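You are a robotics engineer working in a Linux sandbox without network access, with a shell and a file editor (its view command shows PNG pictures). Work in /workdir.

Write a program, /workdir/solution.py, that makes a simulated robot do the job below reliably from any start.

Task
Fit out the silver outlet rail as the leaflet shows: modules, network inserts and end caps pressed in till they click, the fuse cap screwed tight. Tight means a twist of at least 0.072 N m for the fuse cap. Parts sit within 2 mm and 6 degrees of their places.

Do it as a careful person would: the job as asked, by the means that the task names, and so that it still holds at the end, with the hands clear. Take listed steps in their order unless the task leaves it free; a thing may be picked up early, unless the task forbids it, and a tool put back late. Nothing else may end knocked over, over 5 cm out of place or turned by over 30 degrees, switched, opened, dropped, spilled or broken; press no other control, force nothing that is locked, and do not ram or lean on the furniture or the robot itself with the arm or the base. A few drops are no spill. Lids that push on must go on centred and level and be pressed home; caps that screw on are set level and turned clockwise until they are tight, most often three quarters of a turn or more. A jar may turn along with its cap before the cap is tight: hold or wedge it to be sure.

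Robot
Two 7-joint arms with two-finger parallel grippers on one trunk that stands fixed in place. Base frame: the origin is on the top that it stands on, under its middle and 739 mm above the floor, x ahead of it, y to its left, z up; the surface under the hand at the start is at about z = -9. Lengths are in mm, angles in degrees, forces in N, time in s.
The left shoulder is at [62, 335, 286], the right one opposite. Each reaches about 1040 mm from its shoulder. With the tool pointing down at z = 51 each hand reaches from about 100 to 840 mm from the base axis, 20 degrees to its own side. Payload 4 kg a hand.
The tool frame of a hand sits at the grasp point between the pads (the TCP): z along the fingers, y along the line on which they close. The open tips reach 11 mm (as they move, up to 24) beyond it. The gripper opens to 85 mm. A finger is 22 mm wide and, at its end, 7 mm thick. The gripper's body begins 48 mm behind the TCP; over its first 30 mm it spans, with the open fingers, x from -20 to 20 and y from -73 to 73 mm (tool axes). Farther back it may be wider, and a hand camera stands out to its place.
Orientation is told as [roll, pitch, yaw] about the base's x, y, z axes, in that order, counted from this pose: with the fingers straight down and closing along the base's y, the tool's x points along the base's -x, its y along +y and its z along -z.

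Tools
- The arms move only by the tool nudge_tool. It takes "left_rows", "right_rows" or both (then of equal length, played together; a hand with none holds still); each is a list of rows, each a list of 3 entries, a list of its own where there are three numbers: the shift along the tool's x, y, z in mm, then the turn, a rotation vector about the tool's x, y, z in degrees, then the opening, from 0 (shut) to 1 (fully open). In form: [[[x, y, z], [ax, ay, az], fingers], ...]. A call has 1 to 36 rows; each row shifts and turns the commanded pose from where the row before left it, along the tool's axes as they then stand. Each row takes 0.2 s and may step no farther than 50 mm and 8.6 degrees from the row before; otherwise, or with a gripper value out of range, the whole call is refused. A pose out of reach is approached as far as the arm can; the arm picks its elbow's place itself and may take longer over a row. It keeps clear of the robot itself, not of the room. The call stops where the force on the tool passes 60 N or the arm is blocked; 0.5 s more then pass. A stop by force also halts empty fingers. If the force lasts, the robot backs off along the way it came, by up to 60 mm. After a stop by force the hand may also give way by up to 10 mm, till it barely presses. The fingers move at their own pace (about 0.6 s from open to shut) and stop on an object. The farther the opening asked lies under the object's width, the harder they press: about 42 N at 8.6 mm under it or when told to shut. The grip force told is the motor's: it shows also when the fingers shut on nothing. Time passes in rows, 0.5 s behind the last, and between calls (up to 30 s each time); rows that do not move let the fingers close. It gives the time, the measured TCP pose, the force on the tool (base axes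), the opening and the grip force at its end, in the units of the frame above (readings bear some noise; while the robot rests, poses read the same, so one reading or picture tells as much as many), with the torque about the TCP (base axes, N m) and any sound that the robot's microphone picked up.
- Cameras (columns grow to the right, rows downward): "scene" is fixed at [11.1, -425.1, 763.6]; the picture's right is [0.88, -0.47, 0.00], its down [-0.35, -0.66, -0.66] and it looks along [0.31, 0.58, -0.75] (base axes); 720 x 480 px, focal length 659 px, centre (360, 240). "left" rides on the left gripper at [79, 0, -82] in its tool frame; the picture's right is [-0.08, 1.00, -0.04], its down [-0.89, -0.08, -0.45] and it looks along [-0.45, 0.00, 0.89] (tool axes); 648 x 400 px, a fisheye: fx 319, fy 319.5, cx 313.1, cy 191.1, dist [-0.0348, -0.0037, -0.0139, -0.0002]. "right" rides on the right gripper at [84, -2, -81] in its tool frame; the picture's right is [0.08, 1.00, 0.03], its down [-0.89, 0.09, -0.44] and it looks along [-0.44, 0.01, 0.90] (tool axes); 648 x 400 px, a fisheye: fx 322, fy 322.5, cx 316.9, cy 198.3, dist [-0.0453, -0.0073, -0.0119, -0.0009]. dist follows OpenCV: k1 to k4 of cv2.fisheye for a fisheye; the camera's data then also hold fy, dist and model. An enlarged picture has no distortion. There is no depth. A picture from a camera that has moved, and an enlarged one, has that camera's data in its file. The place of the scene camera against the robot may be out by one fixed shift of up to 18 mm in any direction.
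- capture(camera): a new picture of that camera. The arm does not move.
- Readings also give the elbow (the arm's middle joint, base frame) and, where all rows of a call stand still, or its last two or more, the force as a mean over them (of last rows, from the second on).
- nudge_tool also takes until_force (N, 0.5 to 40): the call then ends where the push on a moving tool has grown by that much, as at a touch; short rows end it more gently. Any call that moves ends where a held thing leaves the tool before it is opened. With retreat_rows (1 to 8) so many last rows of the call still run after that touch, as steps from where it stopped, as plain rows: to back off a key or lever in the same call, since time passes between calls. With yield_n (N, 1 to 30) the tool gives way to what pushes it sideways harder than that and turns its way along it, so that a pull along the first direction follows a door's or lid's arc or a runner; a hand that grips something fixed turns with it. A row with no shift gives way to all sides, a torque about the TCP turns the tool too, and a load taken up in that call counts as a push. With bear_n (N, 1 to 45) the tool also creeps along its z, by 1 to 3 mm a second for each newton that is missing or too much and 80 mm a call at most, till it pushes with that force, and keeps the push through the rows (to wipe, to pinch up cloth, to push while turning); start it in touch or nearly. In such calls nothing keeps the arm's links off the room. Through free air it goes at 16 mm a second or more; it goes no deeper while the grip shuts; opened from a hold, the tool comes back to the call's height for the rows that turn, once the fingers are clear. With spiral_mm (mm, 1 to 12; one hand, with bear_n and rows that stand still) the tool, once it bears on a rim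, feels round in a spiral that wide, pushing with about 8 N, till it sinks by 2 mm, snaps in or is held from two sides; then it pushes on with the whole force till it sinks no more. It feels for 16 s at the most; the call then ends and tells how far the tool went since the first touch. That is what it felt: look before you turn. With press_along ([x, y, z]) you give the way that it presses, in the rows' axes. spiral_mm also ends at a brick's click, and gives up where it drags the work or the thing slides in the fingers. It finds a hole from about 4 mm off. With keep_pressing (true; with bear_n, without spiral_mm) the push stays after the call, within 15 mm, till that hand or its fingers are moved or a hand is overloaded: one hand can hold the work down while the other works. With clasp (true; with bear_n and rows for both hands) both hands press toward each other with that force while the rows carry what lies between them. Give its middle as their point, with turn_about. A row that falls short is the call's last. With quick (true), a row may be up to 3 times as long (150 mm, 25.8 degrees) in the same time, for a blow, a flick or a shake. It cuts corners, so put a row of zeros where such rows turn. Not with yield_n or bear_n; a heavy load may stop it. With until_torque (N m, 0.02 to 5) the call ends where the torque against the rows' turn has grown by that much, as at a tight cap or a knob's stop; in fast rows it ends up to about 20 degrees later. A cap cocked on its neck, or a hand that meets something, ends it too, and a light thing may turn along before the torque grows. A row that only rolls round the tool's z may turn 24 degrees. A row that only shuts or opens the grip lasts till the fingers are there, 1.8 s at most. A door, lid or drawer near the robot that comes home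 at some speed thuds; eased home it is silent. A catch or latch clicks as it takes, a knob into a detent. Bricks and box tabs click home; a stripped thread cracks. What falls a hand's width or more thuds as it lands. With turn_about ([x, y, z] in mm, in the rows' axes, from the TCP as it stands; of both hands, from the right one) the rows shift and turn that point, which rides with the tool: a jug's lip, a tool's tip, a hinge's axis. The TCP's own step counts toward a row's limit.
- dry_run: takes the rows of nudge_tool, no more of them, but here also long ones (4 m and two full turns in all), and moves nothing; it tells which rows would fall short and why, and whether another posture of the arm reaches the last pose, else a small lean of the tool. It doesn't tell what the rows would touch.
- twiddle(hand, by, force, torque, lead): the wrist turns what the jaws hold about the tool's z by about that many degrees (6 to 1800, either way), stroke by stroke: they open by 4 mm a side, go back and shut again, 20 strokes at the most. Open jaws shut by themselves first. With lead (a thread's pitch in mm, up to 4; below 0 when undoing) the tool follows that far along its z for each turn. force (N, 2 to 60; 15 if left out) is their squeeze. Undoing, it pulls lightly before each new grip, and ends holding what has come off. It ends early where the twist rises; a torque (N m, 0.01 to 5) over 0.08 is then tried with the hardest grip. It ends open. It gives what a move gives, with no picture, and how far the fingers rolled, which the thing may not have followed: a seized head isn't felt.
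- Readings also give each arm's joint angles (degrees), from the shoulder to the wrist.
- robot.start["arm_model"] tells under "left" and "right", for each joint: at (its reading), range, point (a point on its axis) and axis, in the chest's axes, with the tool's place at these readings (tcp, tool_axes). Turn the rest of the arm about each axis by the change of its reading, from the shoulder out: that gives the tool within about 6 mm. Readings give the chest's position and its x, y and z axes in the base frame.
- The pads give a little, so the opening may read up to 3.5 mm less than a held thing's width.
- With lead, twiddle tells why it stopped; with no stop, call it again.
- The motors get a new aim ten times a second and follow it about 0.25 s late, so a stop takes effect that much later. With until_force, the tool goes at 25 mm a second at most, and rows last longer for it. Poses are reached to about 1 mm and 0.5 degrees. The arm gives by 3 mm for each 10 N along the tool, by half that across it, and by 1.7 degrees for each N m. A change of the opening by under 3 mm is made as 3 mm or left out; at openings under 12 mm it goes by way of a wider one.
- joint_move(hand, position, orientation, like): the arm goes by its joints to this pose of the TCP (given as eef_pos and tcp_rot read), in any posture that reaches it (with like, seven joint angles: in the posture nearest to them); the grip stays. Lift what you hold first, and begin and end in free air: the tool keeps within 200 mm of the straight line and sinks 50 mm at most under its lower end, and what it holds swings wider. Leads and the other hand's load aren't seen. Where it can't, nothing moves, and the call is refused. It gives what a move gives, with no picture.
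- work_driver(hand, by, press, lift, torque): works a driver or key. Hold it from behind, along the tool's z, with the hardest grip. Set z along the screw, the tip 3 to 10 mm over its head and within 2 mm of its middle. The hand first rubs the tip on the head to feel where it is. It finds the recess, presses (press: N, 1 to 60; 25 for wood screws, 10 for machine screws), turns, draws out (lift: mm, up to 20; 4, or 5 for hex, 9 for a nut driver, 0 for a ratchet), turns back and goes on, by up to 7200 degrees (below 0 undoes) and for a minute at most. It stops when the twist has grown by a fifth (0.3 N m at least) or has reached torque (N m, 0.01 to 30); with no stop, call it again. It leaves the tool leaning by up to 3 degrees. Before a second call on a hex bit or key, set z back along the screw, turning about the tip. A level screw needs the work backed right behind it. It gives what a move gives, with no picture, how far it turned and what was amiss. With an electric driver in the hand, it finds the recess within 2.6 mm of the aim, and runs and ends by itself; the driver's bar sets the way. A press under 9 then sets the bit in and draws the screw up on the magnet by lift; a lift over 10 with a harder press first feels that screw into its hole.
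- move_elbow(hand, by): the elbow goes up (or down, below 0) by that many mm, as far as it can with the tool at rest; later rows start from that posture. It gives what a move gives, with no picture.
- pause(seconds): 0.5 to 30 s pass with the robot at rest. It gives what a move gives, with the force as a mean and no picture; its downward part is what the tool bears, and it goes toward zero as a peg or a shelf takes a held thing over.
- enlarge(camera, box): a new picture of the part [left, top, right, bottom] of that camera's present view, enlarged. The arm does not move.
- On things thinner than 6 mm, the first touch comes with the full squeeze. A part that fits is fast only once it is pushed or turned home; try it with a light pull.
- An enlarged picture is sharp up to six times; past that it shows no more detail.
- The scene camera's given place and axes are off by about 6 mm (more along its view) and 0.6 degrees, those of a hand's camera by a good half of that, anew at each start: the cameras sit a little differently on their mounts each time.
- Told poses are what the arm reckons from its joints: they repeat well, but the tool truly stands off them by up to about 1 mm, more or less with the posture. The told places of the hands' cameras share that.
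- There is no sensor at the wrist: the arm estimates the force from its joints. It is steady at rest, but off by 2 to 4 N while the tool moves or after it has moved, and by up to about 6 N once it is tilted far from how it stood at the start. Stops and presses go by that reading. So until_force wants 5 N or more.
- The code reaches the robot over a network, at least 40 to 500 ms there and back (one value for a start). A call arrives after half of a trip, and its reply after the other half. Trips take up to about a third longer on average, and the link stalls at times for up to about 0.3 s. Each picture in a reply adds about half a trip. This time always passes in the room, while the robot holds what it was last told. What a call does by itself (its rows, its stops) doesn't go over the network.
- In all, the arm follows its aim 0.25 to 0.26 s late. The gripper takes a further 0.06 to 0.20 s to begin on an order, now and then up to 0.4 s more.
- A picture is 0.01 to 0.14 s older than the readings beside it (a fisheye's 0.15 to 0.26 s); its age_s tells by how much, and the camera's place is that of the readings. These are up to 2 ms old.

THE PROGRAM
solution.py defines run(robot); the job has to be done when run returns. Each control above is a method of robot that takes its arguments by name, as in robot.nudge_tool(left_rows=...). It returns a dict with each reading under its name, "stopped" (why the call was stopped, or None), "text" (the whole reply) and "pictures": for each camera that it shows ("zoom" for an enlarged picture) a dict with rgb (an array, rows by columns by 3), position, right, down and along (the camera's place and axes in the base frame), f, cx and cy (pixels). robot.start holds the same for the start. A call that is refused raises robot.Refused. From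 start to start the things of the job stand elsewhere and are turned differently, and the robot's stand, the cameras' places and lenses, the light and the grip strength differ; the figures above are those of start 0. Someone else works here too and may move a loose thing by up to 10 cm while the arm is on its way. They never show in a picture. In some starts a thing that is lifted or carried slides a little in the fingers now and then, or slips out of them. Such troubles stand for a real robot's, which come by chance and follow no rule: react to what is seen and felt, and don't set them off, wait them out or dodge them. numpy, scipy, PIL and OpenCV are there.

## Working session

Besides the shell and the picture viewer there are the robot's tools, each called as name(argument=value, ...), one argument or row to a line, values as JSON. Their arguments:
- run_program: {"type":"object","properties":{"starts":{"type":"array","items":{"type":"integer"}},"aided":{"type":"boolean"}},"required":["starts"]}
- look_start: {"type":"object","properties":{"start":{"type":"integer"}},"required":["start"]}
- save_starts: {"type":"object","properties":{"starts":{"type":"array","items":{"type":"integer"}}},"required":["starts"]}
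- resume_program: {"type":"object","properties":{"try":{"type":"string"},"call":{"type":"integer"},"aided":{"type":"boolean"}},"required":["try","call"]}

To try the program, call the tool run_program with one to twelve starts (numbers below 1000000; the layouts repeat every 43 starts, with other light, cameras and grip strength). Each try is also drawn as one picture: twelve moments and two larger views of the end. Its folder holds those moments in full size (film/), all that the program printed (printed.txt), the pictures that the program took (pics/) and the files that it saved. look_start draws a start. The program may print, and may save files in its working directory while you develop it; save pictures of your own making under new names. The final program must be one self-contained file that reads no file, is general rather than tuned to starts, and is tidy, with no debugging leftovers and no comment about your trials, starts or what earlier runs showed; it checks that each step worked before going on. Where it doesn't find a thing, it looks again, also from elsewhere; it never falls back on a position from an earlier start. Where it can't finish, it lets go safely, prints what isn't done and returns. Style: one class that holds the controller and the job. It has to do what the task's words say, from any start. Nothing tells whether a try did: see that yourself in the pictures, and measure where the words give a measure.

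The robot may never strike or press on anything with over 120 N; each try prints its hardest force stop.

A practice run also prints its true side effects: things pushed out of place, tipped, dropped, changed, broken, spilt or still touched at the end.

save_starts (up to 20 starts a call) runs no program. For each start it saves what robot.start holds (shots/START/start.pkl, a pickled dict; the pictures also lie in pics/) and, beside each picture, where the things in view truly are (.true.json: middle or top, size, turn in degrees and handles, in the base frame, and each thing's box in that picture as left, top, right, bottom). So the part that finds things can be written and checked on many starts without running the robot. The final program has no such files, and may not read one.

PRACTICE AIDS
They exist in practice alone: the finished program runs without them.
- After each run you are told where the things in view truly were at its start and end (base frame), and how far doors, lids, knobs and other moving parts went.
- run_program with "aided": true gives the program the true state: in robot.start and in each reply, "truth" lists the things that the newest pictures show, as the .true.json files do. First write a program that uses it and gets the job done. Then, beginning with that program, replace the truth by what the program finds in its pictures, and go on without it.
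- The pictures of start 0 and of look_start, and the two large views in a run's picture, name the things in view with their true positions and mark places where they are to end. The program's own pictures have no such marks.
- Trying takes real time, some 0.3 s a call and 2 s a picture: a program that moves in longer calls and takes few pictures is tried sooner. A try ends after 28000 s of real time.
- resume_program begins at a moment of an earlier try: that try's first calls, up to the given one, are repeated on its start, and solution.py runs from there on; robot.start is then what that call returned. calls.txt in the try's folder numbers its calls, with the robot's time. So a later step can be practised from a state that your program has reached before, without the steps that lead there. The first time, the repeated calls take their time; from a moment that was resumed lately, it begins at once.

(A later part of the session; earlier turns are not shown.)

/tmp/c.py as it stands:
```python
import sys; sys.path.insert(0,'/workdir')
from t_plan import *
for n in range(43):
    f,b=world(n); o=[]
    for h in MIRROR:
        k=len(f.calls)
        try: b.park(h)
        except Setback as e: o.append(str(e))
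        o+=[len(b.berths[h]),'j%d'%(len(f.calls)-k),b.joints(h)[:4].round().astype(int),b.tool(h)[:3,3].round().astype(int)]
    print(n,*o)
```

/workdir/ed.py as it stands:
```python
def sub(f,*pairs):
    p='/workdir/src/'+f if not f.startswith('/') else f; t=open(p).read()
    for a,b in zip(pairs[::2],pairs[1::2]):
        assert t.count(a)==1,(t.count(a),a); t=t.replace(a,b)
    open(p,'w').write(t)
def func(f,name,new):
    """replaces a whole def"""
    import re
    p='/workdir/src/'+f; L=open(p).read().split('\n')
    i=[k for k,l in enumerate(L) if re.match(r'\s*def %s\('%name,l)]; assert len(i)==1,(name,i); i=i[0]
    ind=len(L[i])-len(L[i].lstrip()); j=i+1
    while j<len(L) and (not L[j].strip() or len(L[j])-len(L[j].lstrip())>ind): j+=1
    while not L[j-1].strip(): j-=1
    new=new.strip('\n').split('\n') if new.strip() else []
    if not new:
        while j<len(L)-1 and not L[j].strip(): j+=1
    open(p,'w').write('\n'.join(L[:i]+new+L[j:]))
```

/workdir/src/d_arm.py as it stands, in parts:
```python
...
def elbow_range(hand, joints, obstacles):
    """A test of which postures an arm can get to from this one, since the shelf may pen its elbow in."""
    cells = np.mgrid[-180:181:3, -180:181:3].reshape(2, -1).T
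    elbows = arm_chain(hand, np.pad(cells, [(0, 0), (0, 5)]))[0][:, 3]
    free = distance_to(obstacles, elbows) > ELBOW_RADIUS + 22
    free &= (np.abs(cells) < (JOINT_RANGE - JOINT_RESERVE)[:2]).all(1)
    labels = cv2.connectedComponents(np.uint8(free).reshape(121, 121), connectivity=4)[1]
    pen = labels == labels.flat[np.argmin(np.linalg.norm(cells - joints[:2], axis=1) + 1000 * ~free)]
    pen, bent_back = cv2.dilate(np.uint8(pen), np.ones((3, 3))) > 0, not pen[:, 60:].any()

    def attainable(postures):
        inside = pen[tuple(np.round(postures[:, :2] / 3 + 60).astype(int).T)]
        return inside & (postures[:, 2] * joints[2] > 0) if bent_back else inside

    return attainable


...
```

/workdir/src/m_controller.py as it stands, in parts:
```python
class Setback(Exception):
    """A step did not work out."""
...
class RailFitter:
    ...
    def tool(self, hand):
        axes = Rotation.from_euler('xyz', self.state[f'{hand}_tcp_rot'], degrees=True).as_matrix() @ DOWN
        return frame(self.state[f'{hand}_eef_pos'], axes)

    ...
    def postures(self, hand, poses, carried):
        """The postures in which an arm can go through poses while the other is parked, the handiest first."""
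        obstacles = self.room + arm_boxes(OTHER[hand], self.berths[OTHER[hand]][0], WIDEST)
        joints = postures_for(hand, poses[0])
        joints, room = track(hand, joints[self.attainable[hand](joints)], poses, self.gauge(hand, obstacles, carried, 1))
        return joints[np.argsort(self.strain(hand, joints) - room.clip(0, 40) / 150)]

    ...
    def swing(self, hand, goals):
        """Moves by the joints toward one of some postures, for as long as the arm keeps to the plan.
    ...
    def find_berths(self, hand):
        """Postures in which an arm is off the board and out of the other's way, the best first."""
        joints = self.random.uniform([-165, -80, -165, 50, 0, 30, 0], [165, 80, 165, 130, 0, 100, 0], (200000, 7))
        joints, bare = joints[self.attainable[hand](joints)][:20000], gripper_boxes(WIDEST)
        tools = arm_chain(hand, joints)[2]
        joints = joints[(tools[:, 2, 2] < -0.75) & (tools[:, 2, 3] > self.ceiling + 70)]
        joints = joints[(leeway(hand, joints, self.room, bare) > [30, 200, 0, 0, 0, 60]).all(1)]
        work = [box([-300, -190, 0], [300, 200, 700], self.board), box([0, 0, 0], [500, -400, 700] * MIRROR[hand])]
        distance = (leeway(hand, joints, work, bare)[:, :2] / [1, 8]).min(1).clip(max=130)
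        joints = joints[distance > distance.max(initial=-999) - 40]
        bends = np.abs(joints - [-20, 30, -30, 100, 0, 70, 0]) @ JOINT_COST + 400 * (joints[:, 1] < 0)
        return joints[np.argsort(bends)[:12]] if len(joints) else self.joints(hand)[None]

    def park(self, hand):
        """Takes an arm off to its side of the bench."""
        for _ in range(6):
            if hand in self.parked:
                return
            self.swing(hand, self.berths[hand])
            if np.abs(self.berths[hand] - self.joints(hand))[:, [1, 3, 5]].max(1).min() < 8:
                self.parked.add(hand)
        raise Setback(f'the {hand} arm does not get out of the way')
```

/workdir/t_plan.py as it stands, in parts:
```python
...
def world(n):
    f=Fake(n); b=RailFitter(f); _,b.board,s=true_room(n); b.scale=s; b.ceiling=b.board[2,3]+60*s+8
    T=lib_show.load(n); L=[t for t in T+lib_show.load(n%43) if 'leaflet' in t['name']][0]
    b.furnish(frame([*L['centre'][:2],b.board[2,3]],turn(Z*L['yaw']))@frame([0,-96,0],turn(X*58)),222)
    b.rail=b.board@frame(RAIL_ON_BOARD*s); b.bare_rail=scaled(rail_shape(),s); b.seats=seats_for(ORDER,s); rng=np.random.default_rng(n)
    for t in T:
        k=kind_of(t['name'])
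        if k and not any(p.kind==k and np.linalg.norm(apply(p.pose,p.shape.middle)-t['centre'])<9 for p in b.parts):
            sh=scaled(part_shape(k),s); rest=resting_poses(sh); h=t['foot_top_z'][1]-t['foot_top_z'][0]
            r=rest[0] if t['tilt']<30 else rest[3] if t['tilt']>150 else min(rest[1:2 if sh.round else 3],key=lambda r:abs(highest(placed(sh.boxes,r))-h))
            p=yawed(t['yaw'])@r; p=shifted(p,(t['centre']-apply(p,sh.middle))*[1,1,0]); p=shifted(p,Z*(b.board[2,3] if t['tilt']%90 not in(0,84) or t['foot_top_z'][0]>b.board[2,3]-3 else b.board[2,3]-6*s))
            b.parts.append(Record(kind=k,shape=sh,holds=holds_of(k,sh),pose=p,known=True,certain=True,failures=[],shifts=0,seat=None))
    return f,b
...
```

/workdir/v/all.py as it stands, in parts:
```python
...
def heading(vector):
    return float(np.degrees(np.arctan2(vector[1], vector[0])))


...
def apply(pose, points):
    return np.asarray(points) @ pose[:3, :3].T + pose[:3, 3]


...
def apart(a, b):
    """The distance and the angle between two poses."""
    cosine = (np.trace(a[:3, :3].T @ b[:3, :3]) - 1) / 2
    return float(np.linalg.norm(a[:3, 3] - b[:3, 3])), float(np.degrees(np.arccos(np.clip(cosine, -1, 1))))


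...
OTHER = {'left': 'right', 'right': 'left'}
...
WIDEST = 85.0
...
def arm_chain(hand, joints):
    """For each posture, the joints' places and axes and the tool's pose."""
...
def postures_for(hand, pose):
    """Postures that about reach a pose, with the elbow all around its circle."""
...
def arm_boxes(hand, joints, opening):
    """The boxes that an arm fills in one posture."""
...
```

```bash
cd /workdir; python - <<'E'
from ed import *
sub('d_arm.py',"ELBOW_RADIUS + 22","ELBOW_RADIUS + 14")
sub('/workdir/t_plan.py',"if 'leaflet' in t['name']][0]","if 'leaflet' in t['name']]; L=L[0] if L else dict(centre=apply(b.board,[0,250,0]),yaw=heading(b.board[:3,0]))")
E
time python /tmp/c.py
```

```text
0 12 j5 [-76  44 -13  81] [232 653 175] 12 j6 [ -3 -34  26 107] [ 220 -447  432]
1 12 j2 [-87  28 -13  89] [186 787 214] 12 j4 [142  16 152 130] [ 316 -360  256]
2 12 j3 [-140   36  -53  107] [ 99 767 183] 12 j1 [-37  36 -42  87] [ 622 -305  240]
3 12 j3 [-140   36  -53  107] [ 99 767 183] 12 j3 [-93  14 -78 119] [ 180 -352  274]
4 12 j4 [-28  45 -29  81] [595 331 143] 12 j5 [-131   38  -71  117] [ 248 -568  204]
5 12 j2 [-77  44 -16  81] [232 653 175] 12 j3 [-153   29 -101  121] [ 253 -514  277]
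6 12 j2 [-98  28 -36 100] [186 563 239] 10 j4 [-17 -29  31 128] [ 229 -503  314]
7 12 j6 [-100   33  -54  100] [364 649 222] 12 j2 [-99  29 -62 110] [ 365 -536  220]
8 12 j4 [-51  32 -32  90] [433 462 217] 12 j6 [-125   33  -79  105] [ 286 -565  281]
9 12 j9 [-88  21 -20 116] [151 536 182] 12 j3 [-125   34  -79  105] [ 286 -565  281]
10 12 j7 [-75  18 -38 120] [267 462 178] 12 j3 [-99  29 -63 110] [ 365 -536  220]
11 12 j5 [-44  47 -20  74] [486 522 148] 12 j6 [-145   24 -100  113] [ 355 -633  345]
12 12 j3 [-99  29 -37 100] [186 563 239] 12 j2 [-129   35  -37  110] [  83 -592  161]
13 12 j2 [-98  28 -36 100] [186 563 239] 12 j3 [-108   15  -89  111] [ 361 -413  287]
14 12 j6 [-36  10 -10 112] [267 426 246] 12 j5 [-131   38  -71  117] [ 248 -568  204]
15 12 j1 [-105  -48  -46  123] [147 468 341] 12 j2 [-77  27 -30 112] [ 318 -587  143]
16 12 j5 [-98  32 -51 100] [364 649 222] 12 j3 [-125   33  -79  105] [ 286 -565  281]
17 12 j8 [-113   42  -45  100] [201 636 165] 12 j3 [-119   17  -96  117] [ 429 -472  300]
18 12 j3 [-110   29  -24  102] [ 96 760 157] 12 j8 [-75   8 -51 124] [ 320 -427  199]
19 12 j2 [-25  18 -19 124] [203 334 188] 12 j6 [-131   38  -71  117] [ 248 -568  204]
20 12 j4 [-84  42 -44  83] [369 614 220] 11 j4 [-152   27 -131  117] [ 329 -422  349]
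21 12 j2 [-77  44 -16  81] [232 653 175] 11 j6 [-160   30 -139  102] [ 283 -435  439]
22 12 j7 [-98  28 -36 100] [186 563 239] 12 j8 [-125   33  -78  105] [ 286 -565  281]
23 12 j3 [-45  47 -23  74] [486 522 148] 12 j5 [-152   31 -102  121] [ 253 -514  277]
24 12 j3 [-52  47 -26  69] [573 616 168] 12 j5 [-17 -46  42 106] [  83 -472  421]
25 12 j3 [-52  32 -33  90] [433 462 217] 12 j3 [-149   35  -78  120] [ 163 -520  225]
26 12 j8 [-101   29  -47  110] [188 483 232] 12 j7 [-116   24  -46  126] [ 177 -547  144]
27 12 j7 [-78  36 -19  85] [275 695 188] 12 j3 [-132   36  -41  110] [  83 -592  161]
28 12 j3 [-52  47 -26  69] [573 616 168] 7 j3 [-14 -34  41 125] [ 240 -584  364]
29 12 j5 [-94  56 -42  75] [347 722 151] 12 j6 [ -3 -34  26 107] [ 220 -447  432]
30 12 j6 [-78  44 -18  81] [232 653 175] 12 j5 [ -6 -32  39 128] [ 196 -448  295]
31 12 j4 [-84  42 -44  83] [369 614 220] 12 j4 [-140   24  -51  123] [  89 -498  191]
32 12 j5 [-97  28 -34 100] [186 563 239] 12 j6 [-131   38  -71  117] [ 248 -568  204]
33 12 j2 [-29  45 -31  81] [595 331 143] 12 j6 [-131   38  -71  117] [ 248 -568  204]
34 12 j5 [-97  47 -46  91] [342 660 165] 12 j7 [-132   36  -42  110] [  83 -592  161]
35 12 j3 [-45  47 -23  74] [486 522 148] 12 j8 [-140   23  -50  123] [  89 -498  191]
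36 12 j2 [-78  32 -25  83] [333 713 232] 12 j4 [-76   8 -53 124] [ 320 -427  199]
37 12 j5 [-97  28 -34 100] [186 563 239] 12 j3 [-149   35  -77  120] [ 163 -520  225]
38 12 j2 [-98  48 -49  91] [342 660 165] 12 j3 [-109   36  -91  127] [ 350 -363  242]
39 12 j5 [-97  28 -34 100] [186 563 239] 12 j6 [-131   35  -40  110] [  83 -592  161]
40 12 j2 [-98  28 -36 100] [186 563 239] 12 j7 [-85   8 -72 128] [ 266 -359  198]
41 12 j4 [-75  45 -58 113] [364 365 161] 12 j2 [-132   36  -41  110] [  83 -592  161]
42 12 j7 [-113   41  -44  100] [201 636 165] 12 j4 [-131   35  -40  110] [  83 -592  161]
real	0m49.740s
user	0m42.177s
sys	0m7.524s
```

```bash
cd /workdir; python - <<'E'
from ed import *
sub('m_controller.py',""".min(1).clip(max=130)
        joints = joints[distance > distance.max(initial=-999) - 40]
""",""".min(1)
""","joints[np.argsort(bends)[:12]] if","joints[np.argsort(bends - 3 * distance.clip(max=90))[:6]] if",
"""        obstacles = self.room + arm_boxes(OTHER[hand], self.berths[OTHER[hand]][0], WIDEST)
        joints = postures_for(hand, poses[0])
""","""        other, joints = OTHER[hand], postures_for(hand, poses[0])
        resting = self.joints(other) if other in self.parked else self.berths[other][0]
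        obstacles = self.room + arm_boxes(other, resting, WIDEST)
""")
func('m_controller.py','park','''
    def park(self, hand):
        """Takes an arm off to its side of the bench."""
        berths = self.berths[hand]
        for choice in (1, 1, 1, 6, 6, 6, 6):
            if hand not in self.parked:
                with contextlib.suppress(Setback):
                    self.swing(hand, berths[:choice])
                if np.abs(berths - self.joints(hand))[:, [1, 3, 5]].max(1).min() < 8 and min(
                        apart(pose, self.tool(hand))[0] for pose in arm_chain(hand, berths)[2]) < 30:
                    self.parked.add(hand)
        if hand not in self.parked:
            raise Setback(f'the {hand} arm does not get out of the way')
''')
E
time python /tmp/c.py | awk 'NR%2==1 || /arm/'
```

```text
0 6 j6 [-95  57 -46  75] [347 722 151] 6 j8 [-81  23 -63 122] [ 383 -394  188]
2 6 j3 [-137   40  -71  106] [219 662 240] 6 j1 [-37  36 -42  87] [ 622 -305  240]
4 6 j4 [-51  32 -32  90] [433 462 217] 6 j5 [-132   36  -41  110] [  83 -592  161]
6 6 j2 [-98  28 -36 100] [186 563 239] 6 j2 [-80  25 -57 112] [ 333 -419  214]
8 6 j5 [-51  31 -31  90] [433 462 217] 6 j7 [-150   35  -78  120] [ 163 -520  225]
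10 6 j5 [-97  28 -34 100] [186 563 239] 6 j3 [-99  29 -62 110] [ 365 -536  220]
12 6 j4 [-98  28 -35 100] [186 563 239] 6 j2 [-132   36  -41  110] [  83 -592  161]
14 6 j5 [-68  29 -20  96] [298 581 199] 6 j8 [-149   34  -77  120] [ 163 -520  225]
16 6 j6 [-99  29 -38 100] [186 563 239] 6 j3 [-132   36  -41  110] [  83 -592  161]
18 6 j3 [-108   32  -26   88] [114 753 203] 6 j7 [-55   4 -25 123] [ 234 -429  220]
20 6 j4 [-94  56 -43  75] [347 722 151] 6 j2 [-55  31 -54  97] [ 573 -362  259]
22 6 j7 [-98  28 -36 100] [186 563 239] 6 j7 [-149   33  -76  120] [ 163 -520  225]
24 6 j3 [-70  30 -23  96] [298 581 199] 6 j13 [-109   39  -87  101] [ 309 -455  326]
26 6 j6 [-99  29 -38 100] [186 563 239] 6 j7 [-98  28 -62 110] [ 365 -536  220]
28 6 j3 [-70  30 -23  96] [298 581 199] 6 j2 [-59  32 -32  99] [ 344 -462  198]
30 6 j5 [-94  56 -42  75] [347 722 151] 6 j10 [-58  40 -53  94] [ 490 -373  210]
32 6 j7 [-98  28 -36 100] [186 563 239] 6 j7 [-156   38  -73  124] [ 162 -671  196]
34 6 j6 [-117   34  -36   98] [132 763 167] 6 j7 [-131   35  -40  110] [  83 -592  161]
36 6 j2 [-78  32 -25  83] [333 713 232] 6 j2 [-53   4 -22 123] [ 234 -429  220]
38 6 j2 [-95  57 -45  75] [347 722 151] 6 j1 [-54  30 -53  97] [ 573 -362  259]
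40 6 j2 [-98  28 -36 100] [186 563 239] 6 j9 [-69   1 -34 129] [ 177 -406  215]
42 6 j6 [-117   34  -36   98] [132 763 167] 6 j4 [-132   36  -41  110] [  83 -592  161]
real	0m51.001s
user	0m42.561s
sys	0m8.424s
```

```bash
cd /workdir; nohup python t_plan.py $(seq 0 2 42) > /tmp/o1 2>&1 &
cd /workdir; sleep 2; nohup python t_plan.py $(seq 1 2 41) > /tmp/o2 2>&1 &
sleep 1; cd /workdir; cat src/c_vision.py src/c_vision2.py
```

```text
# ---------------------------------------------------------------------------------------------
# Seeing: shapes are searched for by their edges, fitted to them, and judged by edges and colours.
# ---------------------------------------------------------------------------------------------

def make_view(picture, camera=None, blind=()):
    """A picture with its camera's pose and the boxes that block its sight."""
    axes = Rotation.from_matrix(np.column_stack([picture[key] for key in ('right', 'down', 'along')]))
    told = frame(picture['position'], axes.as_matrix())
    return Record(rgb=picture['rgb'], camera=camera, told=told, pose=told, blind=list(blind), cache={}, grey=np.float32([80, 78, 70]),
                  focal=np.array([picture['f'], picture.get('fy', picture['f'])]),
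                  centre=np.array([picture['cx'], picture['cy']]) - 0.5, bend=picture.get('dist'))


def project(view, points):
    local = within(view.pose, points)
    if view.bend is None:
        return view.centre + view.focal * local[..., :2] / np.maximum(local[..., 2:], 1.0)
    angle = np.arctan2(np.linalg.norm(local[..., :2], axis=-1, keepdims=True), local[..., 2:]).clip(0, 1.3)
    bent = angle * (1 + sum(k * angle ** (2 * i + 2) for i, k in enumerate(view.bend)))
    return view.centre + view.focal * unit(local[..., :2]) * bent


def in_sight(view, points, screens=()):
    """Which points lie in the picture with nothing known in front of them."""
    pixels, eye = project(view, points), view.pose[:3, 3]
    seen = ((pixels > 3) & (pixels < np.array(view.rgb.shape[1::-1]) - 4)).all(1)
    seen &= unit(points - eye) @ view.pose[:3, 2] > 0.55
    return seen & ~hidden(view.blind, points, eye) & ~hidden(screens, points, eye, -0.3)


def sample(image, pixels):
    """The image's values at a two-dimensional array of pixel places."""
    return cv2.remap(image, np.float32(pixels), None, cv2.INTER_LINEAR, borderMode=cv2.BORDER_REPLICATE)


def smoothed(view, blur):
    """The picture in logarithmic brightness, so that edges count alike in light and shade."""
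    level = max(0, round(2 * np.log2(blur / 0.8)))
    if level not in view.cache:
        view.cache[level] = np.log(cv2.GaussianBlur(np.float32(view.rgb), (0, 0), 0.8 * 2 ** (level / 2)) + 40)
    return view.cache[level]


def facing_edges(shape, eye):
    """Which of a shape's edge points an eye (in the shape's frame) can see."""
    marks = (shape.normals[:, 0] == shape.normals[:, 1]).all(1, keepdims=True)
    front = np.einsum('ijk,ik->ij', shape.normals, unit(eye - shape.points)) > np.where(marks, 0.25, 0.02)
    seen = np.where(shape.smooth, front[:, 0] != front[:, 1], front.any(1))
    return seen & ~hidden(shape.cores, shape.points, eye, -0.4)


def find_edges(shape, pose, view, reach, screens=()):
    """Looks across each visible edge of a shape, up to reach mm, for the edge in the picture.

    Gives the points, the directions in space in which they were tested, how far along these the
    picture's edges lie, how clear those are (0 to 1) and what length each point stands for.
    """
    eye = view.pose[:3, 3]
    points = apply(pose, shape.points)
    seen = facing_edges(shape, within(pose, eye)) & in_sight(view, points, screens)
    if seen.sum() < 4:
        return None
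    points, tangents = points[seen], shape.tangents[seen] @ pose[:3, :3].T
    across = np.cross(unit(points - eye), tangents)
    lengths = shape.lengths[seen] * np.linalg.norm(across, axis=1)
    across, normals = unit(across), shape.normals[seen] @ pose[:3, :3].T
    outward = normals.sum(1)
    creases = (np.einsum('ijk,ik->ij', normals, eye - points) > 0).all(1, keepdims=True)
    bulge = np.where(creases, unit(outward), across * np.sign((across * outward).sum(1, keepdims=True)))
    points = points + shape.radii[seen, None] * (bulge - outward)
    pixels = project(view, points)
    per_mm, along = project(view, points + across) - pixels, project(view, points + tangents) - pixels
    zoom = float(np.median(np.linalg.norm(per_mm, axis=1)))
    step = max(reach / 10, 0.5 / zoom)
    count = int(np.ceil(reach / step)) + 2
    offsets = np.arange(-count, count + 1) * step
    blur = max(0.8, 0.8 * step * zoom)
    line = pixels[:, None] + per_mm[:, None] * offsets[:, None]
    strips = [sample(smoothed(view, blur), line + along[:, None] * aside) for aside in (-1, -0.5, 0, 0.5, 1)]
    profile = np.mean(strips, 0)
    change = profile[:, 2:] - profile[:, :-2]
    rising = (shape.bright[seen] @ pose[:3, :3].T * across).sum(1, keepdims=True)
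    slope = np.linalg.norm(change, axis=2) / (2 * step * zoom) * (rising * change.sum(2) >= 0)
    skew = np.linalg.norm(strips[3] - strips[1], axis=2)[:, 1:-1]
    strength = slope * np.hypot(blur, 0.9) * 2.5
    peaks = (slope[:, 1:-1] >= slope[:, :-2]) & (slope[:, 1:-1] > slope[:, 2:])
    clear = np.maximum(strength - skew, 0)[:, 1:-1]
    clear = peaks * clear ** 2 / (clear ** 2 + 0.1 ** 2)
    best = (clear * np.exp(-(offsets[2:-2] / reach) ** 2)).argmax(1)
    rows = np.arange(len(points))
    before, at, after = (slope[rows, best + i] for i in range(3))
    gaps = offsets[best + 2] + step * np.clip(0.5 * (after - before) / (2 * at - before - after + 1e-9), -1, 1)
    return Record(points=points, across=across, gaps=gaps, clear=clear[rows, best], lengths=lengths,
                  zoom=zoom, seen=seen)


def solve_robustly(blocks, founds, tolerance, spread, drift):
    """The step that best closes the found gaps, outliers aside; each unknown's spread draws it back."""
    step = np.zeros(len(spread))
    if not blocks:
        return step
    matrix, gaps = np.vstack(blocks), np.concatenate([found.gaps for found in founds])
    weights = np.concatenate([found.clear * found.lengths for found in founds])
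    stiffness = 1 / np.square(spread)
    for width in (3, 2, 1, 1):
        trust = weights / (1 + ((gaps - matrix @ step) / (tolerance * width)) ** 2) ** 2 / (3 * tolerance) ** 2
        step = np.linalg.solve((matrix.T * trust) @ matrix + np.diag(stiffness),
                               (matrix.T * trust) @ gaps - stiffness * drift)
    return step


def motion_rows(found, pivot, axes=np.eye(3)):
    """How the found gaps close with a shift (mm) and a turn (degrees) about a pivot."""
    return np.hstack([found.across @ axes, np.radians(np.cross(found.points - pivot, found.across)) @ axes])


def moved(pose, step, pivot):
    spin = turn(step[3:6])
    return frame(pivot + step[:3] + spin @ (pose[:3, 3] - pivot), spin @ pose[:3, :3])


def fit_pose(shape, pose, views, reaches, spread, axes=np.eye(3), screens=()):
    """Draws a shape onto the pictures' edges, and judges it there.

    spread tells how far it may well be off along and about the given axes. Each camera may be
    a little off too.
    """
    size = 6 + 3 * len(views)
    spread = np.concatenate([spread, np.full(size - 6, 0.3 if len(views) > 1 else 0.001)])
    drift, basis = np.zeros(size), np.kron(np.eye(2), axes)
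    slack = drift[6:].reshape(-1, 3)
    for reach in reaches:
        pivot = apply(pose, shape.middle)
        blocks, founds = [], []
        for i, view in enumerate(views):
            found = find_edges(shape, shifted(pose, slack[i]), view, reach, screens)
            if found:
                block = np.zeros((len(found.gaps), size))
                block[:, :6] = motion_rows(found, pivot, axes)
                block[:, 6 + 3 * i:9 + 3 * i] = found.across
                blocks.append(block)
                founds.append(found)
        step = solve_robustly(blocks, founds, reach / 3, spread, drift)
        drift += step
        pose = moved(pose, basis @ step[:6], pivot)
    eased = [Record(**{**vars(view), 'pose': shifted(view.pose, -shift)}) for view, shift in zip(views, slack)]
    return judge(shape, pose, eased, screens, reaches[-1])


def calibrate(shape, pose, scale, views, reaches, doubt):
    """Fits a level shape's pose and size together with how each camera sits off its told place.

    doubt is how many mm the shape's height may be off. Corrects the views' poses, and gives the
    shape's pose, its size and the cameras' corrections.
    """
    mounts = {view.camera: inverse(view.told) @ view.pose for view in views}
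    columns = {camera: slice(7 + 6 * i, 13 + 6 * i) for i, camera in enumerate(mounts)}
    first = 7 + 6 * len(mounts)
    spread = np.array([30, 30, doubt, 0.03, 0.03, 3, 0.05] + [3, 3, 5, 0.4, 0.4, 0.4] * len(mounts)
                      + [0.3] * 3 * len(views))
    drift = np.zeros(len(spread))
    slack = drift[first:].reshape(-1, 3)
    for camera, mount in mounts.items():
        drift[columns[camera]] = *mount[:3, 3], *turn_of(mount[:3, :3])
    for reach in reaches:
        blocks, founds = [], []
        for i, view in enumerate(views):
            found = find_edges(scaled(shape, scale), shifted(pose, slack[i]), view, reach)
            if found:
                block = np.zeros((len(found.gaps), len(spread)))
                block[:, :6] = motion_rows(found, pose[:3, 3])
                block[:, 6] = ((found.points - pose[:3, 3]) * found.across).sum(1)
                block[:, columns[view.camera]] = -motion_rows(found, view.pose[:3, 3], view.pose[:3, :3])
                block[:, first + 3 * i:first + 3 * i + 3] = found.across
                blocks.append(block)
                founds.append(found)
        step = solve_robustly(blocks, founds, reach / 3, spread, drift)
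        drift += step
        pose, scale = moved(pose, step, pose[:3, 3]), scale * (1 + step[6])
        for camera, column in columns.items():
            mounts[camera] = mounts[camera] @ frame(step[column][:3], turn(step[column][3:]))
        for view in views:
            view.pose = view.told @ mounts[view.camera]
    return pose, scale, mounts


def edge_match(shape, pose, views, tolerance, screens=()):
    """The length of a shape's edges that the pictures bear out, and the length that they ought to show."""
    shown, due = 0.0, 0.0
    for view in views:
        found = find_edges(shape, pose, view, 2 * tolerance, screens)
        if found:
            shown += found.lengths @ (found.clear * np.exp(-(found.gaps / tolerance) ** 2))
            due += found.lengths.sum()
    return shown, due


def colour_scores(view, samples, shade=0.0):
    """How well samples of a smoothed picture match each colour, measured against the board's grey."""
    red, green, blue = np.moveaxis(np.maximum(np.exp(samples) - 40, 0) / view.grey, -1, 0)
    warm, fresh, peak = red - (green + blue) / 2, 0.866 * (green - blue), np.maximum(np.maximum(red, green), blue)
    hue, brightness = np.degrees(np.arctan2(fresh, warm)), np.log(peak + 0.1) + shade
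    vivid = np.clip(np.hypot(warm, fresh) / (peak + 0.15) * 7 - 0.8, 0, 1)
    scores = [vivid * np.exp(-np.square(((hue - middle + 180) % 360 - 180) / width)) for middle, width in HUES.values()]
    return scores + [(1 - vivid) * np.exp(-np.square((brightness - brightness.clip(*span)) / 0.25))
                     for span in SHADES.values()]


def colour_match(shape, pose, views, screens=()):
    """The area of a shape's faces that shows in the right colour, and the area that ought to."""
    shown, due = 0.0, 0.0
    points, normals = apply(pose, shape.spots), shape.facing @ pose[:3, :3].T
    for view in views:
        eye = view.pose[:3, 3]
        areas = shape.patch * (normals * unit(eye - points)).sum(1)
        seen = (areas > 0.15 * shape.patch) & in_sight(view, points, screens)
        seen &= ~hidden(shape.cores, shape.spots, within(pose, eye), -0.4)
        if seen.any():
            samples = sample(smoothed(view, 0.8), project(view, points[seen])[None])[0]
            scores = np.array(colour_scores(view, samples, 0.55 * (1 - normals[seen, 2].clip(0, 1))))
            shown += areas[seen] @ scores[shape.colours[seen], np.arange(seen.sum())]
            due += areas[seen].sum()
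    return shown, due


def judge(shape, pose, views, screens=(), tolerance=1.0):
    """A pose with the shares of its edges and colours that the pictures bear out, and its weight of evidence."""
    edges, edges_due = edge_match(shape, pose, views, tolerance, screens)
    faces, faces_due = colour_match(shape, pose, views, screens)
    edge_share, colour_share = edges / (edges_due + 10), faces / (faces_due + 10)
    return Record(pose=pose, edges=edge_share, colours=colour_share, credible=edge_share > 0.45 and colour_share > 0.5,
                  weight=edges - 0.4 * edges_due + 0.15 * (faces - 0.7 * faces_due))
def make_area(views, corners, margin, cell, known=()):
    """A grid over the bench that spans some points, for a search in what the views show beside known boxes."""
    low, high = np.min(corners, 0)[:2] - margin, np.max(corners, 0)[:2] + margin
    grid = np.stack(np.meshgrid(*(np.arange(a, b, cell) for a, b in zip(low, high)), [0.0], indexing='ij'), -1)
    masks = [np.ones(view.rgb.shape[:2], np.float32) for view in views]
    for (view, mask), (middle, half) in itertools.product(zip(views, masks), known):
        outline = apply(middle, CORNERS * (half + 1.5))
        if within(view.pose, outline)[:, 2].min() > 10:
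            cv2.fillConvexPoly(mask, cv2.convexHull(np.int32(project(view, outline))), 0)
    return Record(views=views, masks=masks, grid=np.float32(grid[:, :, 0]), cell=cell, layers={})


def evidence(area, height):
    """Maps of the area at a height: what speaks for an edge in each of eight directions, and for each colour."""
    level = round(height / (2 * area.cell))
    if level not in area.layers:
        points = area.grid + Z * level * 2 * area.cell
        coarse = points[2::5, 2::5]
        maps = np.zeros((8 + len(COLOURS), *points.shape[:2]), np.float32)
        cover = np.full(points.shape[:2], 0.4, np.float32)
        for view, mask in zip(area.views, area.masks):
            seen = in_sight(view, coarse.reshape(-1, 3)).reshape(coarse.shape[:2])
            if seen.any():
                distance = np.median(np.linalg.norm(coarse[seen] - view.pose[:3, 3], axis=1))
                seen = cv2.resize(np.float32(seen), points.shape[1::-1])
                rows, columns = (slice(indices.min(), indices.max() + 1) for indices in np.nonzero(seen))
                pixels = project(view, points[rows, columns])
                flat = sample(smoothed(view, 0.6 * area.cell * view.focal[0] / distance), pixels)
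                seen = seen[rows, columns] * sample(mask, pixels)
                maps[:, rows, columns] += seen * np.array(edge_maps(flat) + colour_scores(view, flat))
                cover[rows, columns] += seen
        area.layers[level] = maps / cover
    return area.layers[level]


def edge_maps(image):
    along_x, along_y = cv2.Sobel(image, -1, 0, 1) / 3, cv2.Sobel(image, -1, 1, 0) / 3
    xx, yy, xy = ((a * b) @ np.ones(3, np.float32) for a, b in ((along_x, along_x), (along_y, along_y), (along_x, along_y)))
    squares = [np.maximum(float(np.cos(angle)) * (yy - xx) - float(np.sin(angle)) * 2 * xy - (xx + yy) / 2, 0)
               for angle in np.arange(8) * np.pi / 4]
    return [square / (square + 0.1 ** 2) - 0.25 for square in squares]


def search(shape, poses, area, colour_share, count=1, detail=40):
    """Slides a shape over an area in each of some poses. Gives the best places as (score, pose)."""
    rim = int(max(np.abs(apply(pose, shape.corners)[:, :2]).max() for pose in poses) / area.cell) + 1
    places = area.grid[rim:-rim, rim:-rim]
    rows, columns = places.shape[:2]
    best, which = np.full((rows, columns), -9, np.float32), np.zeros((rows, columns), int)

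    def mean_map(points, channels, most):
        total = np.zeros_like(best)
        chosen = np.linspace(0, len(points) - 1, most).astype(int)
        for point, channel in zip(points[chosen], channels[chosen]):
            i, j = rim + round(point[0] / area.cell), rim + round(point[1] / area.cell)
            total += evidence(area, point[2])[channel, i:i + rows, j:j + columns]
        return total / most

    for index, pose in enumerate(poses):
        above, tangents = within(pose, Z * 1e5), shape.tangents @ pose[:3, :3].T
        edges = facing_edges(shape, above) & (np.abs(tangents[:, 2]) < 0.9)
        directions = np.round(np.arctan2(tangents[:, 1], tangents[:, 0]) * 8 / np.pi).astype(int) % 8
        score = mean_map(apply(pose, shape.points[edges]), directions[edges], detail)
        if colour_share:
            spots = (shape.facing @ pose[2, :3] > 0.5) & ~hidden(shape.cores, shape.spots, above, -0.4)
            score += colour_share * mean_map(apply(pose, shape.spots[spots]), 8 + shape.colours[spots], detail // 2)
        which[score > best] = index
        best = np.maximum(best, score)
    peaks = sorted(zip(*np.nonzero(best >= cv2.dilate(best, np.ones((9, 9))))), key=lambda at: -best[at])
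    return [(float(best[at]), shifted(poses[which[at]], places[at])) for at in peaks[:count]]


def board_guesses(view):
    """Poses and sizes that the board may have, by one picture of the whole bench."""
    shape, area = board_shape(), make_area([view], [[180, -300], [440, 240]], 330, 4)
    poses = [yawed(yaw) for yaw in np.arange(-130, -49, 2)]
    found = [(score, pose, scale) for scale in np.arange(0.9, 1.11, 0.02)
             for score, pose in search(scaled(shape, scale), poses, area, 0, 3, 130)]
    guesses = []
    for _, pose, scale in sorted(found, key=lambda guess: -guess[0]):
        if all(apart(pose, other)[0] > 20 for other, _ in guesses):
            guesses.append((pose, scale))
    return guesses[:5]


def find_board(views, guesses):
    """Fits each guess. Gives how well the best one shows (0 to 1), its pose, its size and the cameras' corrections."""
    shape, results = board_shape(), []
    for pose, scale in guesses:
        copies = [Record(**vars(view)) for view in views]
        pose, scale, mounts = calibrate(shape, pose, scale, copies, [16, 14, 12, 9, 7, 5, 4, 3], 5)
        shown, due = edge_match(scaled(shape, scale), pose, copies, 2)
        results.append((shown / (due + 500), pose, scale, mounts))
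    return max(results, key=lambda result: result[0])


def find_leaflet(views, board, known):
    """The leaflet that leans behind the board: how well it shows (0 to 1) and its pose."""
    shape, results = leaflet_shape(), []
    area = make_area(views, apply(board, [[x, y, 0] for x in (-160, 160) for y in (130, 250)]), 230, 3, known)
    area.grid[..., 2] = board[2, 3] - 3
    poses = [frame(axes=board[:3, :3] @ turn(Z * yaw) @ turn(X * 58)) for yaw in np.arange(-12, 12.1, 1.5)]
    for _, pose in search(shape, poses, area, 0, 8, 130):
        pose = fit_pose(shape, pose, views, [8, 6, 4, 3, 2, 2], [8, 8, 2, 2, 0.2, 2], board[:3, :3], known).pose
        shown, due = edge_match(shape, pose, views, 1.5, known)
        results.append((shown / (due + 300), pose))
    return max(results, key=lambda result: result[0])


def read_order(view, leaflet):
    """How plainly the leaflet's view from above reads (0 to 1), and the modules that it shows in the bays."""
    def samples(points):
        return sample(smoothed(view, 1.2), project(view, apply(leaflet, PLAN_ON_LEAFLET + points * PLAN_SCALE)))

    kinds, readings = [*PITCHES, 'white'], []
    paper = np.median(samples(np.linspace([-150, -50, 0], [150, -50, 0])[None]), (0, 1))
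    lit = Record(grey=(np.exp(paper) - 40) / 2.3)
    fields = np.array([[[x + dx, y, 0] for dx in (-7, 0, 7) for y in (-21, -18, 18, 21)]
                       for x in [x for x, _ in BAYS] + list(TONGUES)])
    misfit = np.array([[PITCHES[kind] != pitch for kind in kinds] for _, pitch in BAYS])
    for shift in itertools.product(range(-36, 37, 3), (-4, 0, 4), [0]):
        scores = np.mean(colour_scores(lit, samples(fields + shift)), 2).T
        table = scores[:len(BAYS), [COLOURS.index(kind) for kind in kinds]] - 9 * misfit
        bays, chosen = linear_sum_assignment(table, maximize=True)
        clarity = np.mean([*table[bays, chosen], *scores[len(BAYS):, COLOURS.index('blue')]])
        readings.append((clarity, [kinds[index] for index in chosen]))
    return max(readings)


def lying_poses(shape):
    """Groups of the poses in which a part can lie on level ground."""
    sweeps = (90, 360, 0, 90) if shape.round else (180, 360, 360, 180)
    return [[yawed(yaw) @ rest for yaw in range(first, first + 90, 10)]
            for rest, sweep in zip(resting_poses(shape), sweeps) for first in range(0, sweep, 90)]


def tumbled_poses(shape):
    """Groups of the poses in which a part can end up when it falls on other things."""
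    turns = [turn(Z * yaw) @ turn(Y * tilt) @ turn(Z * spin) for tilt in range(0, 181, 30)
             for yaw in np.linspace(0, 360, 1 + int(15 * np.sin(np.radians(tilt))), endpoint=False)
             for spin in ([0] if shape.round else range(0, 180, 18))]
    return [[frame(Z * height, axes) @ frame(-shape.middle) for axes in turns[first::3]]
            for height in range(12, 70, 11) for first in range(3)]


def sightings(shape, groups, views, area, others):
    """The ways in which a part may well lie in an area, clear of other things' boxes, the likeliest first."""
    def is_clear(pose):
        return np.mean(distance_to(others, apply(pose, 0.6 * shape.spots + 0.4 * shape.middle)) < 0) < 0.5

    def fitted(pose):
        middle = apply(pose, shape.middle)
        return fit_pose(shape, pose, [view for view in views if in_sight(view, middle[None])[0]],
                        [5, 4, 3, 2, 1.5, 1], [4, 4, 4, 8, 8, 10],
                        screens=[other for other in others if distance_to([other], middle) < 80])

    def ranked(found):
        return sorted((sighting for sighting in found if sighting.credible and is_clear(sighting.pose)),
                      key=lambda sighting: -sighting.weight)

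    guesses, tried = [], []
    for poses in groups:
        guesses += [guess for guess in search(shape, poses, area, 0.5, 12) if is_clear(guess[1])][:4]
    guesses.sort(key=lambda guess: -guess[0])
    for score, pose in guesses:
        crowd = sum(differing(shape, pose, other)[0] < 20 for other in tried)
        if score > max(0.25, guesses[0][0] - 0.25) and len(tried) < 24 and crowd < max(8, len(groups) - 4):
            tried.append(pose)
    found = ranked(map(fitted, tried))
    return ranked(found + [fitted(pose) for best in found[:1] for pose in look_alikes(shape, best.pose)])
```

```bash
cd /workdir; ls -d runs/027*; for d in runs/027*; do grep "twidd" $d/log.txt | wc -l; grep "twidd" $d/log.txt | tail -2 | cut -c30-420; done; grep -h "spiral" runs/027*/log.txt | cut -c1-330 | head -8; grep -h -i "fuse" runs/027*/printed.txt | head; cat /tmp/o1 /tmp/o2 | cut -c1-22,22-22 | tr '\n' ' '
```

```text
runs/027_start0
runs/027_start2
runs/027_start3
runs/027_start49
runs/027_start55
runs/027_start58
15
 twidd r by=90 force=25 torque=0.1 lead=1.5 [215.2, 141.6, 67.9] [0.0, -0.1, 58.8] F [0.1, -0.7, -1.2] op 32.1 T [0.07, 0.24, -0.18] ['fingers rolled: 90.0', 'strokes: 2']
 twidd r by=90 force=25 torque=0.1 lead=1.5 [214.3, 141.6, 68.1] [0.1, -0.3, 140.1] F [-0.6, -1.5, 0.5] op 32.1 T [0.28, -0.03, -0.1] ['fingers rolled: 2.0', 'strokes: 2', 'stopped: the twist at the wrist rose to the torque asked for']
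11
 twidd r by=90 force=25 torque=0.1 lead=1.5 [234.5, 223.9, 84.3] [-0.1, 0.0, -36.7] F [-1.0, 1.7, -0.5] op 35.5 T [-0.26, -0.19, 0.06] ['fingers rolled: 90.0', 'strokes: 2']
 twidd r by=90 force=25 torque=0.1 lead=1.5 [234.1, 223.6, 83.0] [-0.1, -0.2, 48.2] F [-0.7, 1.4, 0.7] op 35.5 T [-0.13, -0.1, 0.02] ['fingers rolled: 1.0', 'strokes: 2', 'stopped: the twist at the wrist rose to the torque asked for']
0
14
 twidd l by=90 force=25 torque=0.1 lead=1.5 [297.2, 122.7, 70.6] [0.0, -0.3, -66.6] F [1.0, 0.5, 2.6] op 32.0 T [0.19, 0.02, 0.13] ['fingers rolled: 90.0', 'strokes: 2']
 twidd l by=90 force=25 torque=0.1 lead=1.5 [297.1, 122.4, 71.7] [0.2, -0.3, 7.3] F [0.8, 1.2, 1.6] op 31.6 T [-0.06, 0.13, -0.12] ['fingers rolled: 42.0', 'strokes: 2', 'stopped: the twist at the wrist rose to the torque asked for']
13
 twidd l by=90 force=25 torque=0.1 lead=1.5 [204.5, -129.9, 72.9] [-0.1, 0.2, -56.7] F [-0.1, 2.8, 0.5] op 31.9 T [-0.45, 0.09, -0.1] ['fingers rolled: 90.0', 'strokes: 2']
 twidd l by=90 force=25 torque=0.1 lead=1.5 [204.3, -129.4, 72.3] [0.1, -0.2, -53.0] F [1.9, 1.7, 1.5] op 32.5 T [-0.25, 0.41, 0.0] ['fingers rolled: 63.0', 'strokes: 3', 'stopped: the twist at the wrist rose to the torque asked for']
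0
#352 953s bear<set_in nudge r rows=7 bear_n=8 spiral_mm=3 [232.9, -117.6, 35.3] [0.1, -1.9, 94.6] F [-0.3, -1.2, 0.3] op 49.1 ['the right tool went since the first touch: [3.3, 1.3, -0.3]', 'stopped in row 7 (right hand): it sank and bears again, or is held from two sides']
#213 582s bear<set_in nudge l rows=7 bear_n=8 spiral_mm=3 [282.4, -20.6, 84.1] [0.4, 0.5, 8.0] F [-1.2, 0.8, 1.7] op 16.0 ['the left tool went since the first touch: [0.1, -0.1, -10.4]', 'heard: snap', 'stopped in row 7 (left hand): it sank and bears again, or is held from two sides']
#44 167s bear<set_in nudge l rows=7 bear_n=8 spiral_mm=3 [243.4, 210.0, 72.6] [1.0, 8.9, -4.0] F [1.8, -0.2, 0.2] op 30.5 ['the left tool went since the first touch: [-0.6, 2.1, -5.9]', 'stopped in row 7 (left hand): it sank and bears again, or is held from two sides']
#293 745s bear<set_in nudge l rows=7 bear_n=8 spiral_mm=3 [284.0, -94.7, 67.3] [0.2, -0.2, 172.9] F [2.4, 1.9, 3.5] op 14.0 ['the left tool went since the first touch: [-0.3, 0.3, -8.1]', 'stopped in row 7 (left hand): it sank and bears again, or is held from two sides']
#317 915s bear<set_in nudge r rows=7 bear_n=8 spiral_mm=3 [201.6, -71.4, 40.9] [0.3, 1.7, -87.2] F [-0.1, -0.6, 2.1] op 49.2 ['the right tool went since the first touch: [0.1, 0.3, -16.8]', 'stopped in row 7 (right hand): it sank and bears again, or is held from two sides']
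#103 290s bear<set_in nudge r rows=7 bear_n=8 spiral_mm=3 [296.6, -246.7, 66.5] [-0.6, -0.1, -149.6] F [0.4, -1.5, 0.0] op 15.0 ['the right tool went since the first touch: [0.4, 0.0, -9.6]', 'heard: snap', 'stopped in row 7 (right hand): it sank and bears again, or is held from two sides']
#215 506s bear<set_in nudge r rows=7 bear_n=8 spiral_mm=3 [161.9, 4.2, 36.6] [-0.3, 0.9, -59.1] F [-0.5, 0.1, 0.8] op 50.7 ['the right tool went since the first touch: [1.5, -2.5, -18.1]', 'stopped in row 7 (right hand): it sank and bears again, or is held from two sides']
0 cpu 30 t 253 j 42| i 2 cpu 29 t 333 j 59| b 4 cpu 26 t 219 j 26| b 1 cpu 12 t 224 j 18| i 3 cpu 27 t 262 j 44| b 5 cpu 24 t 268 j 39| b 7 cpu 27 t 281 j 32| b 
```

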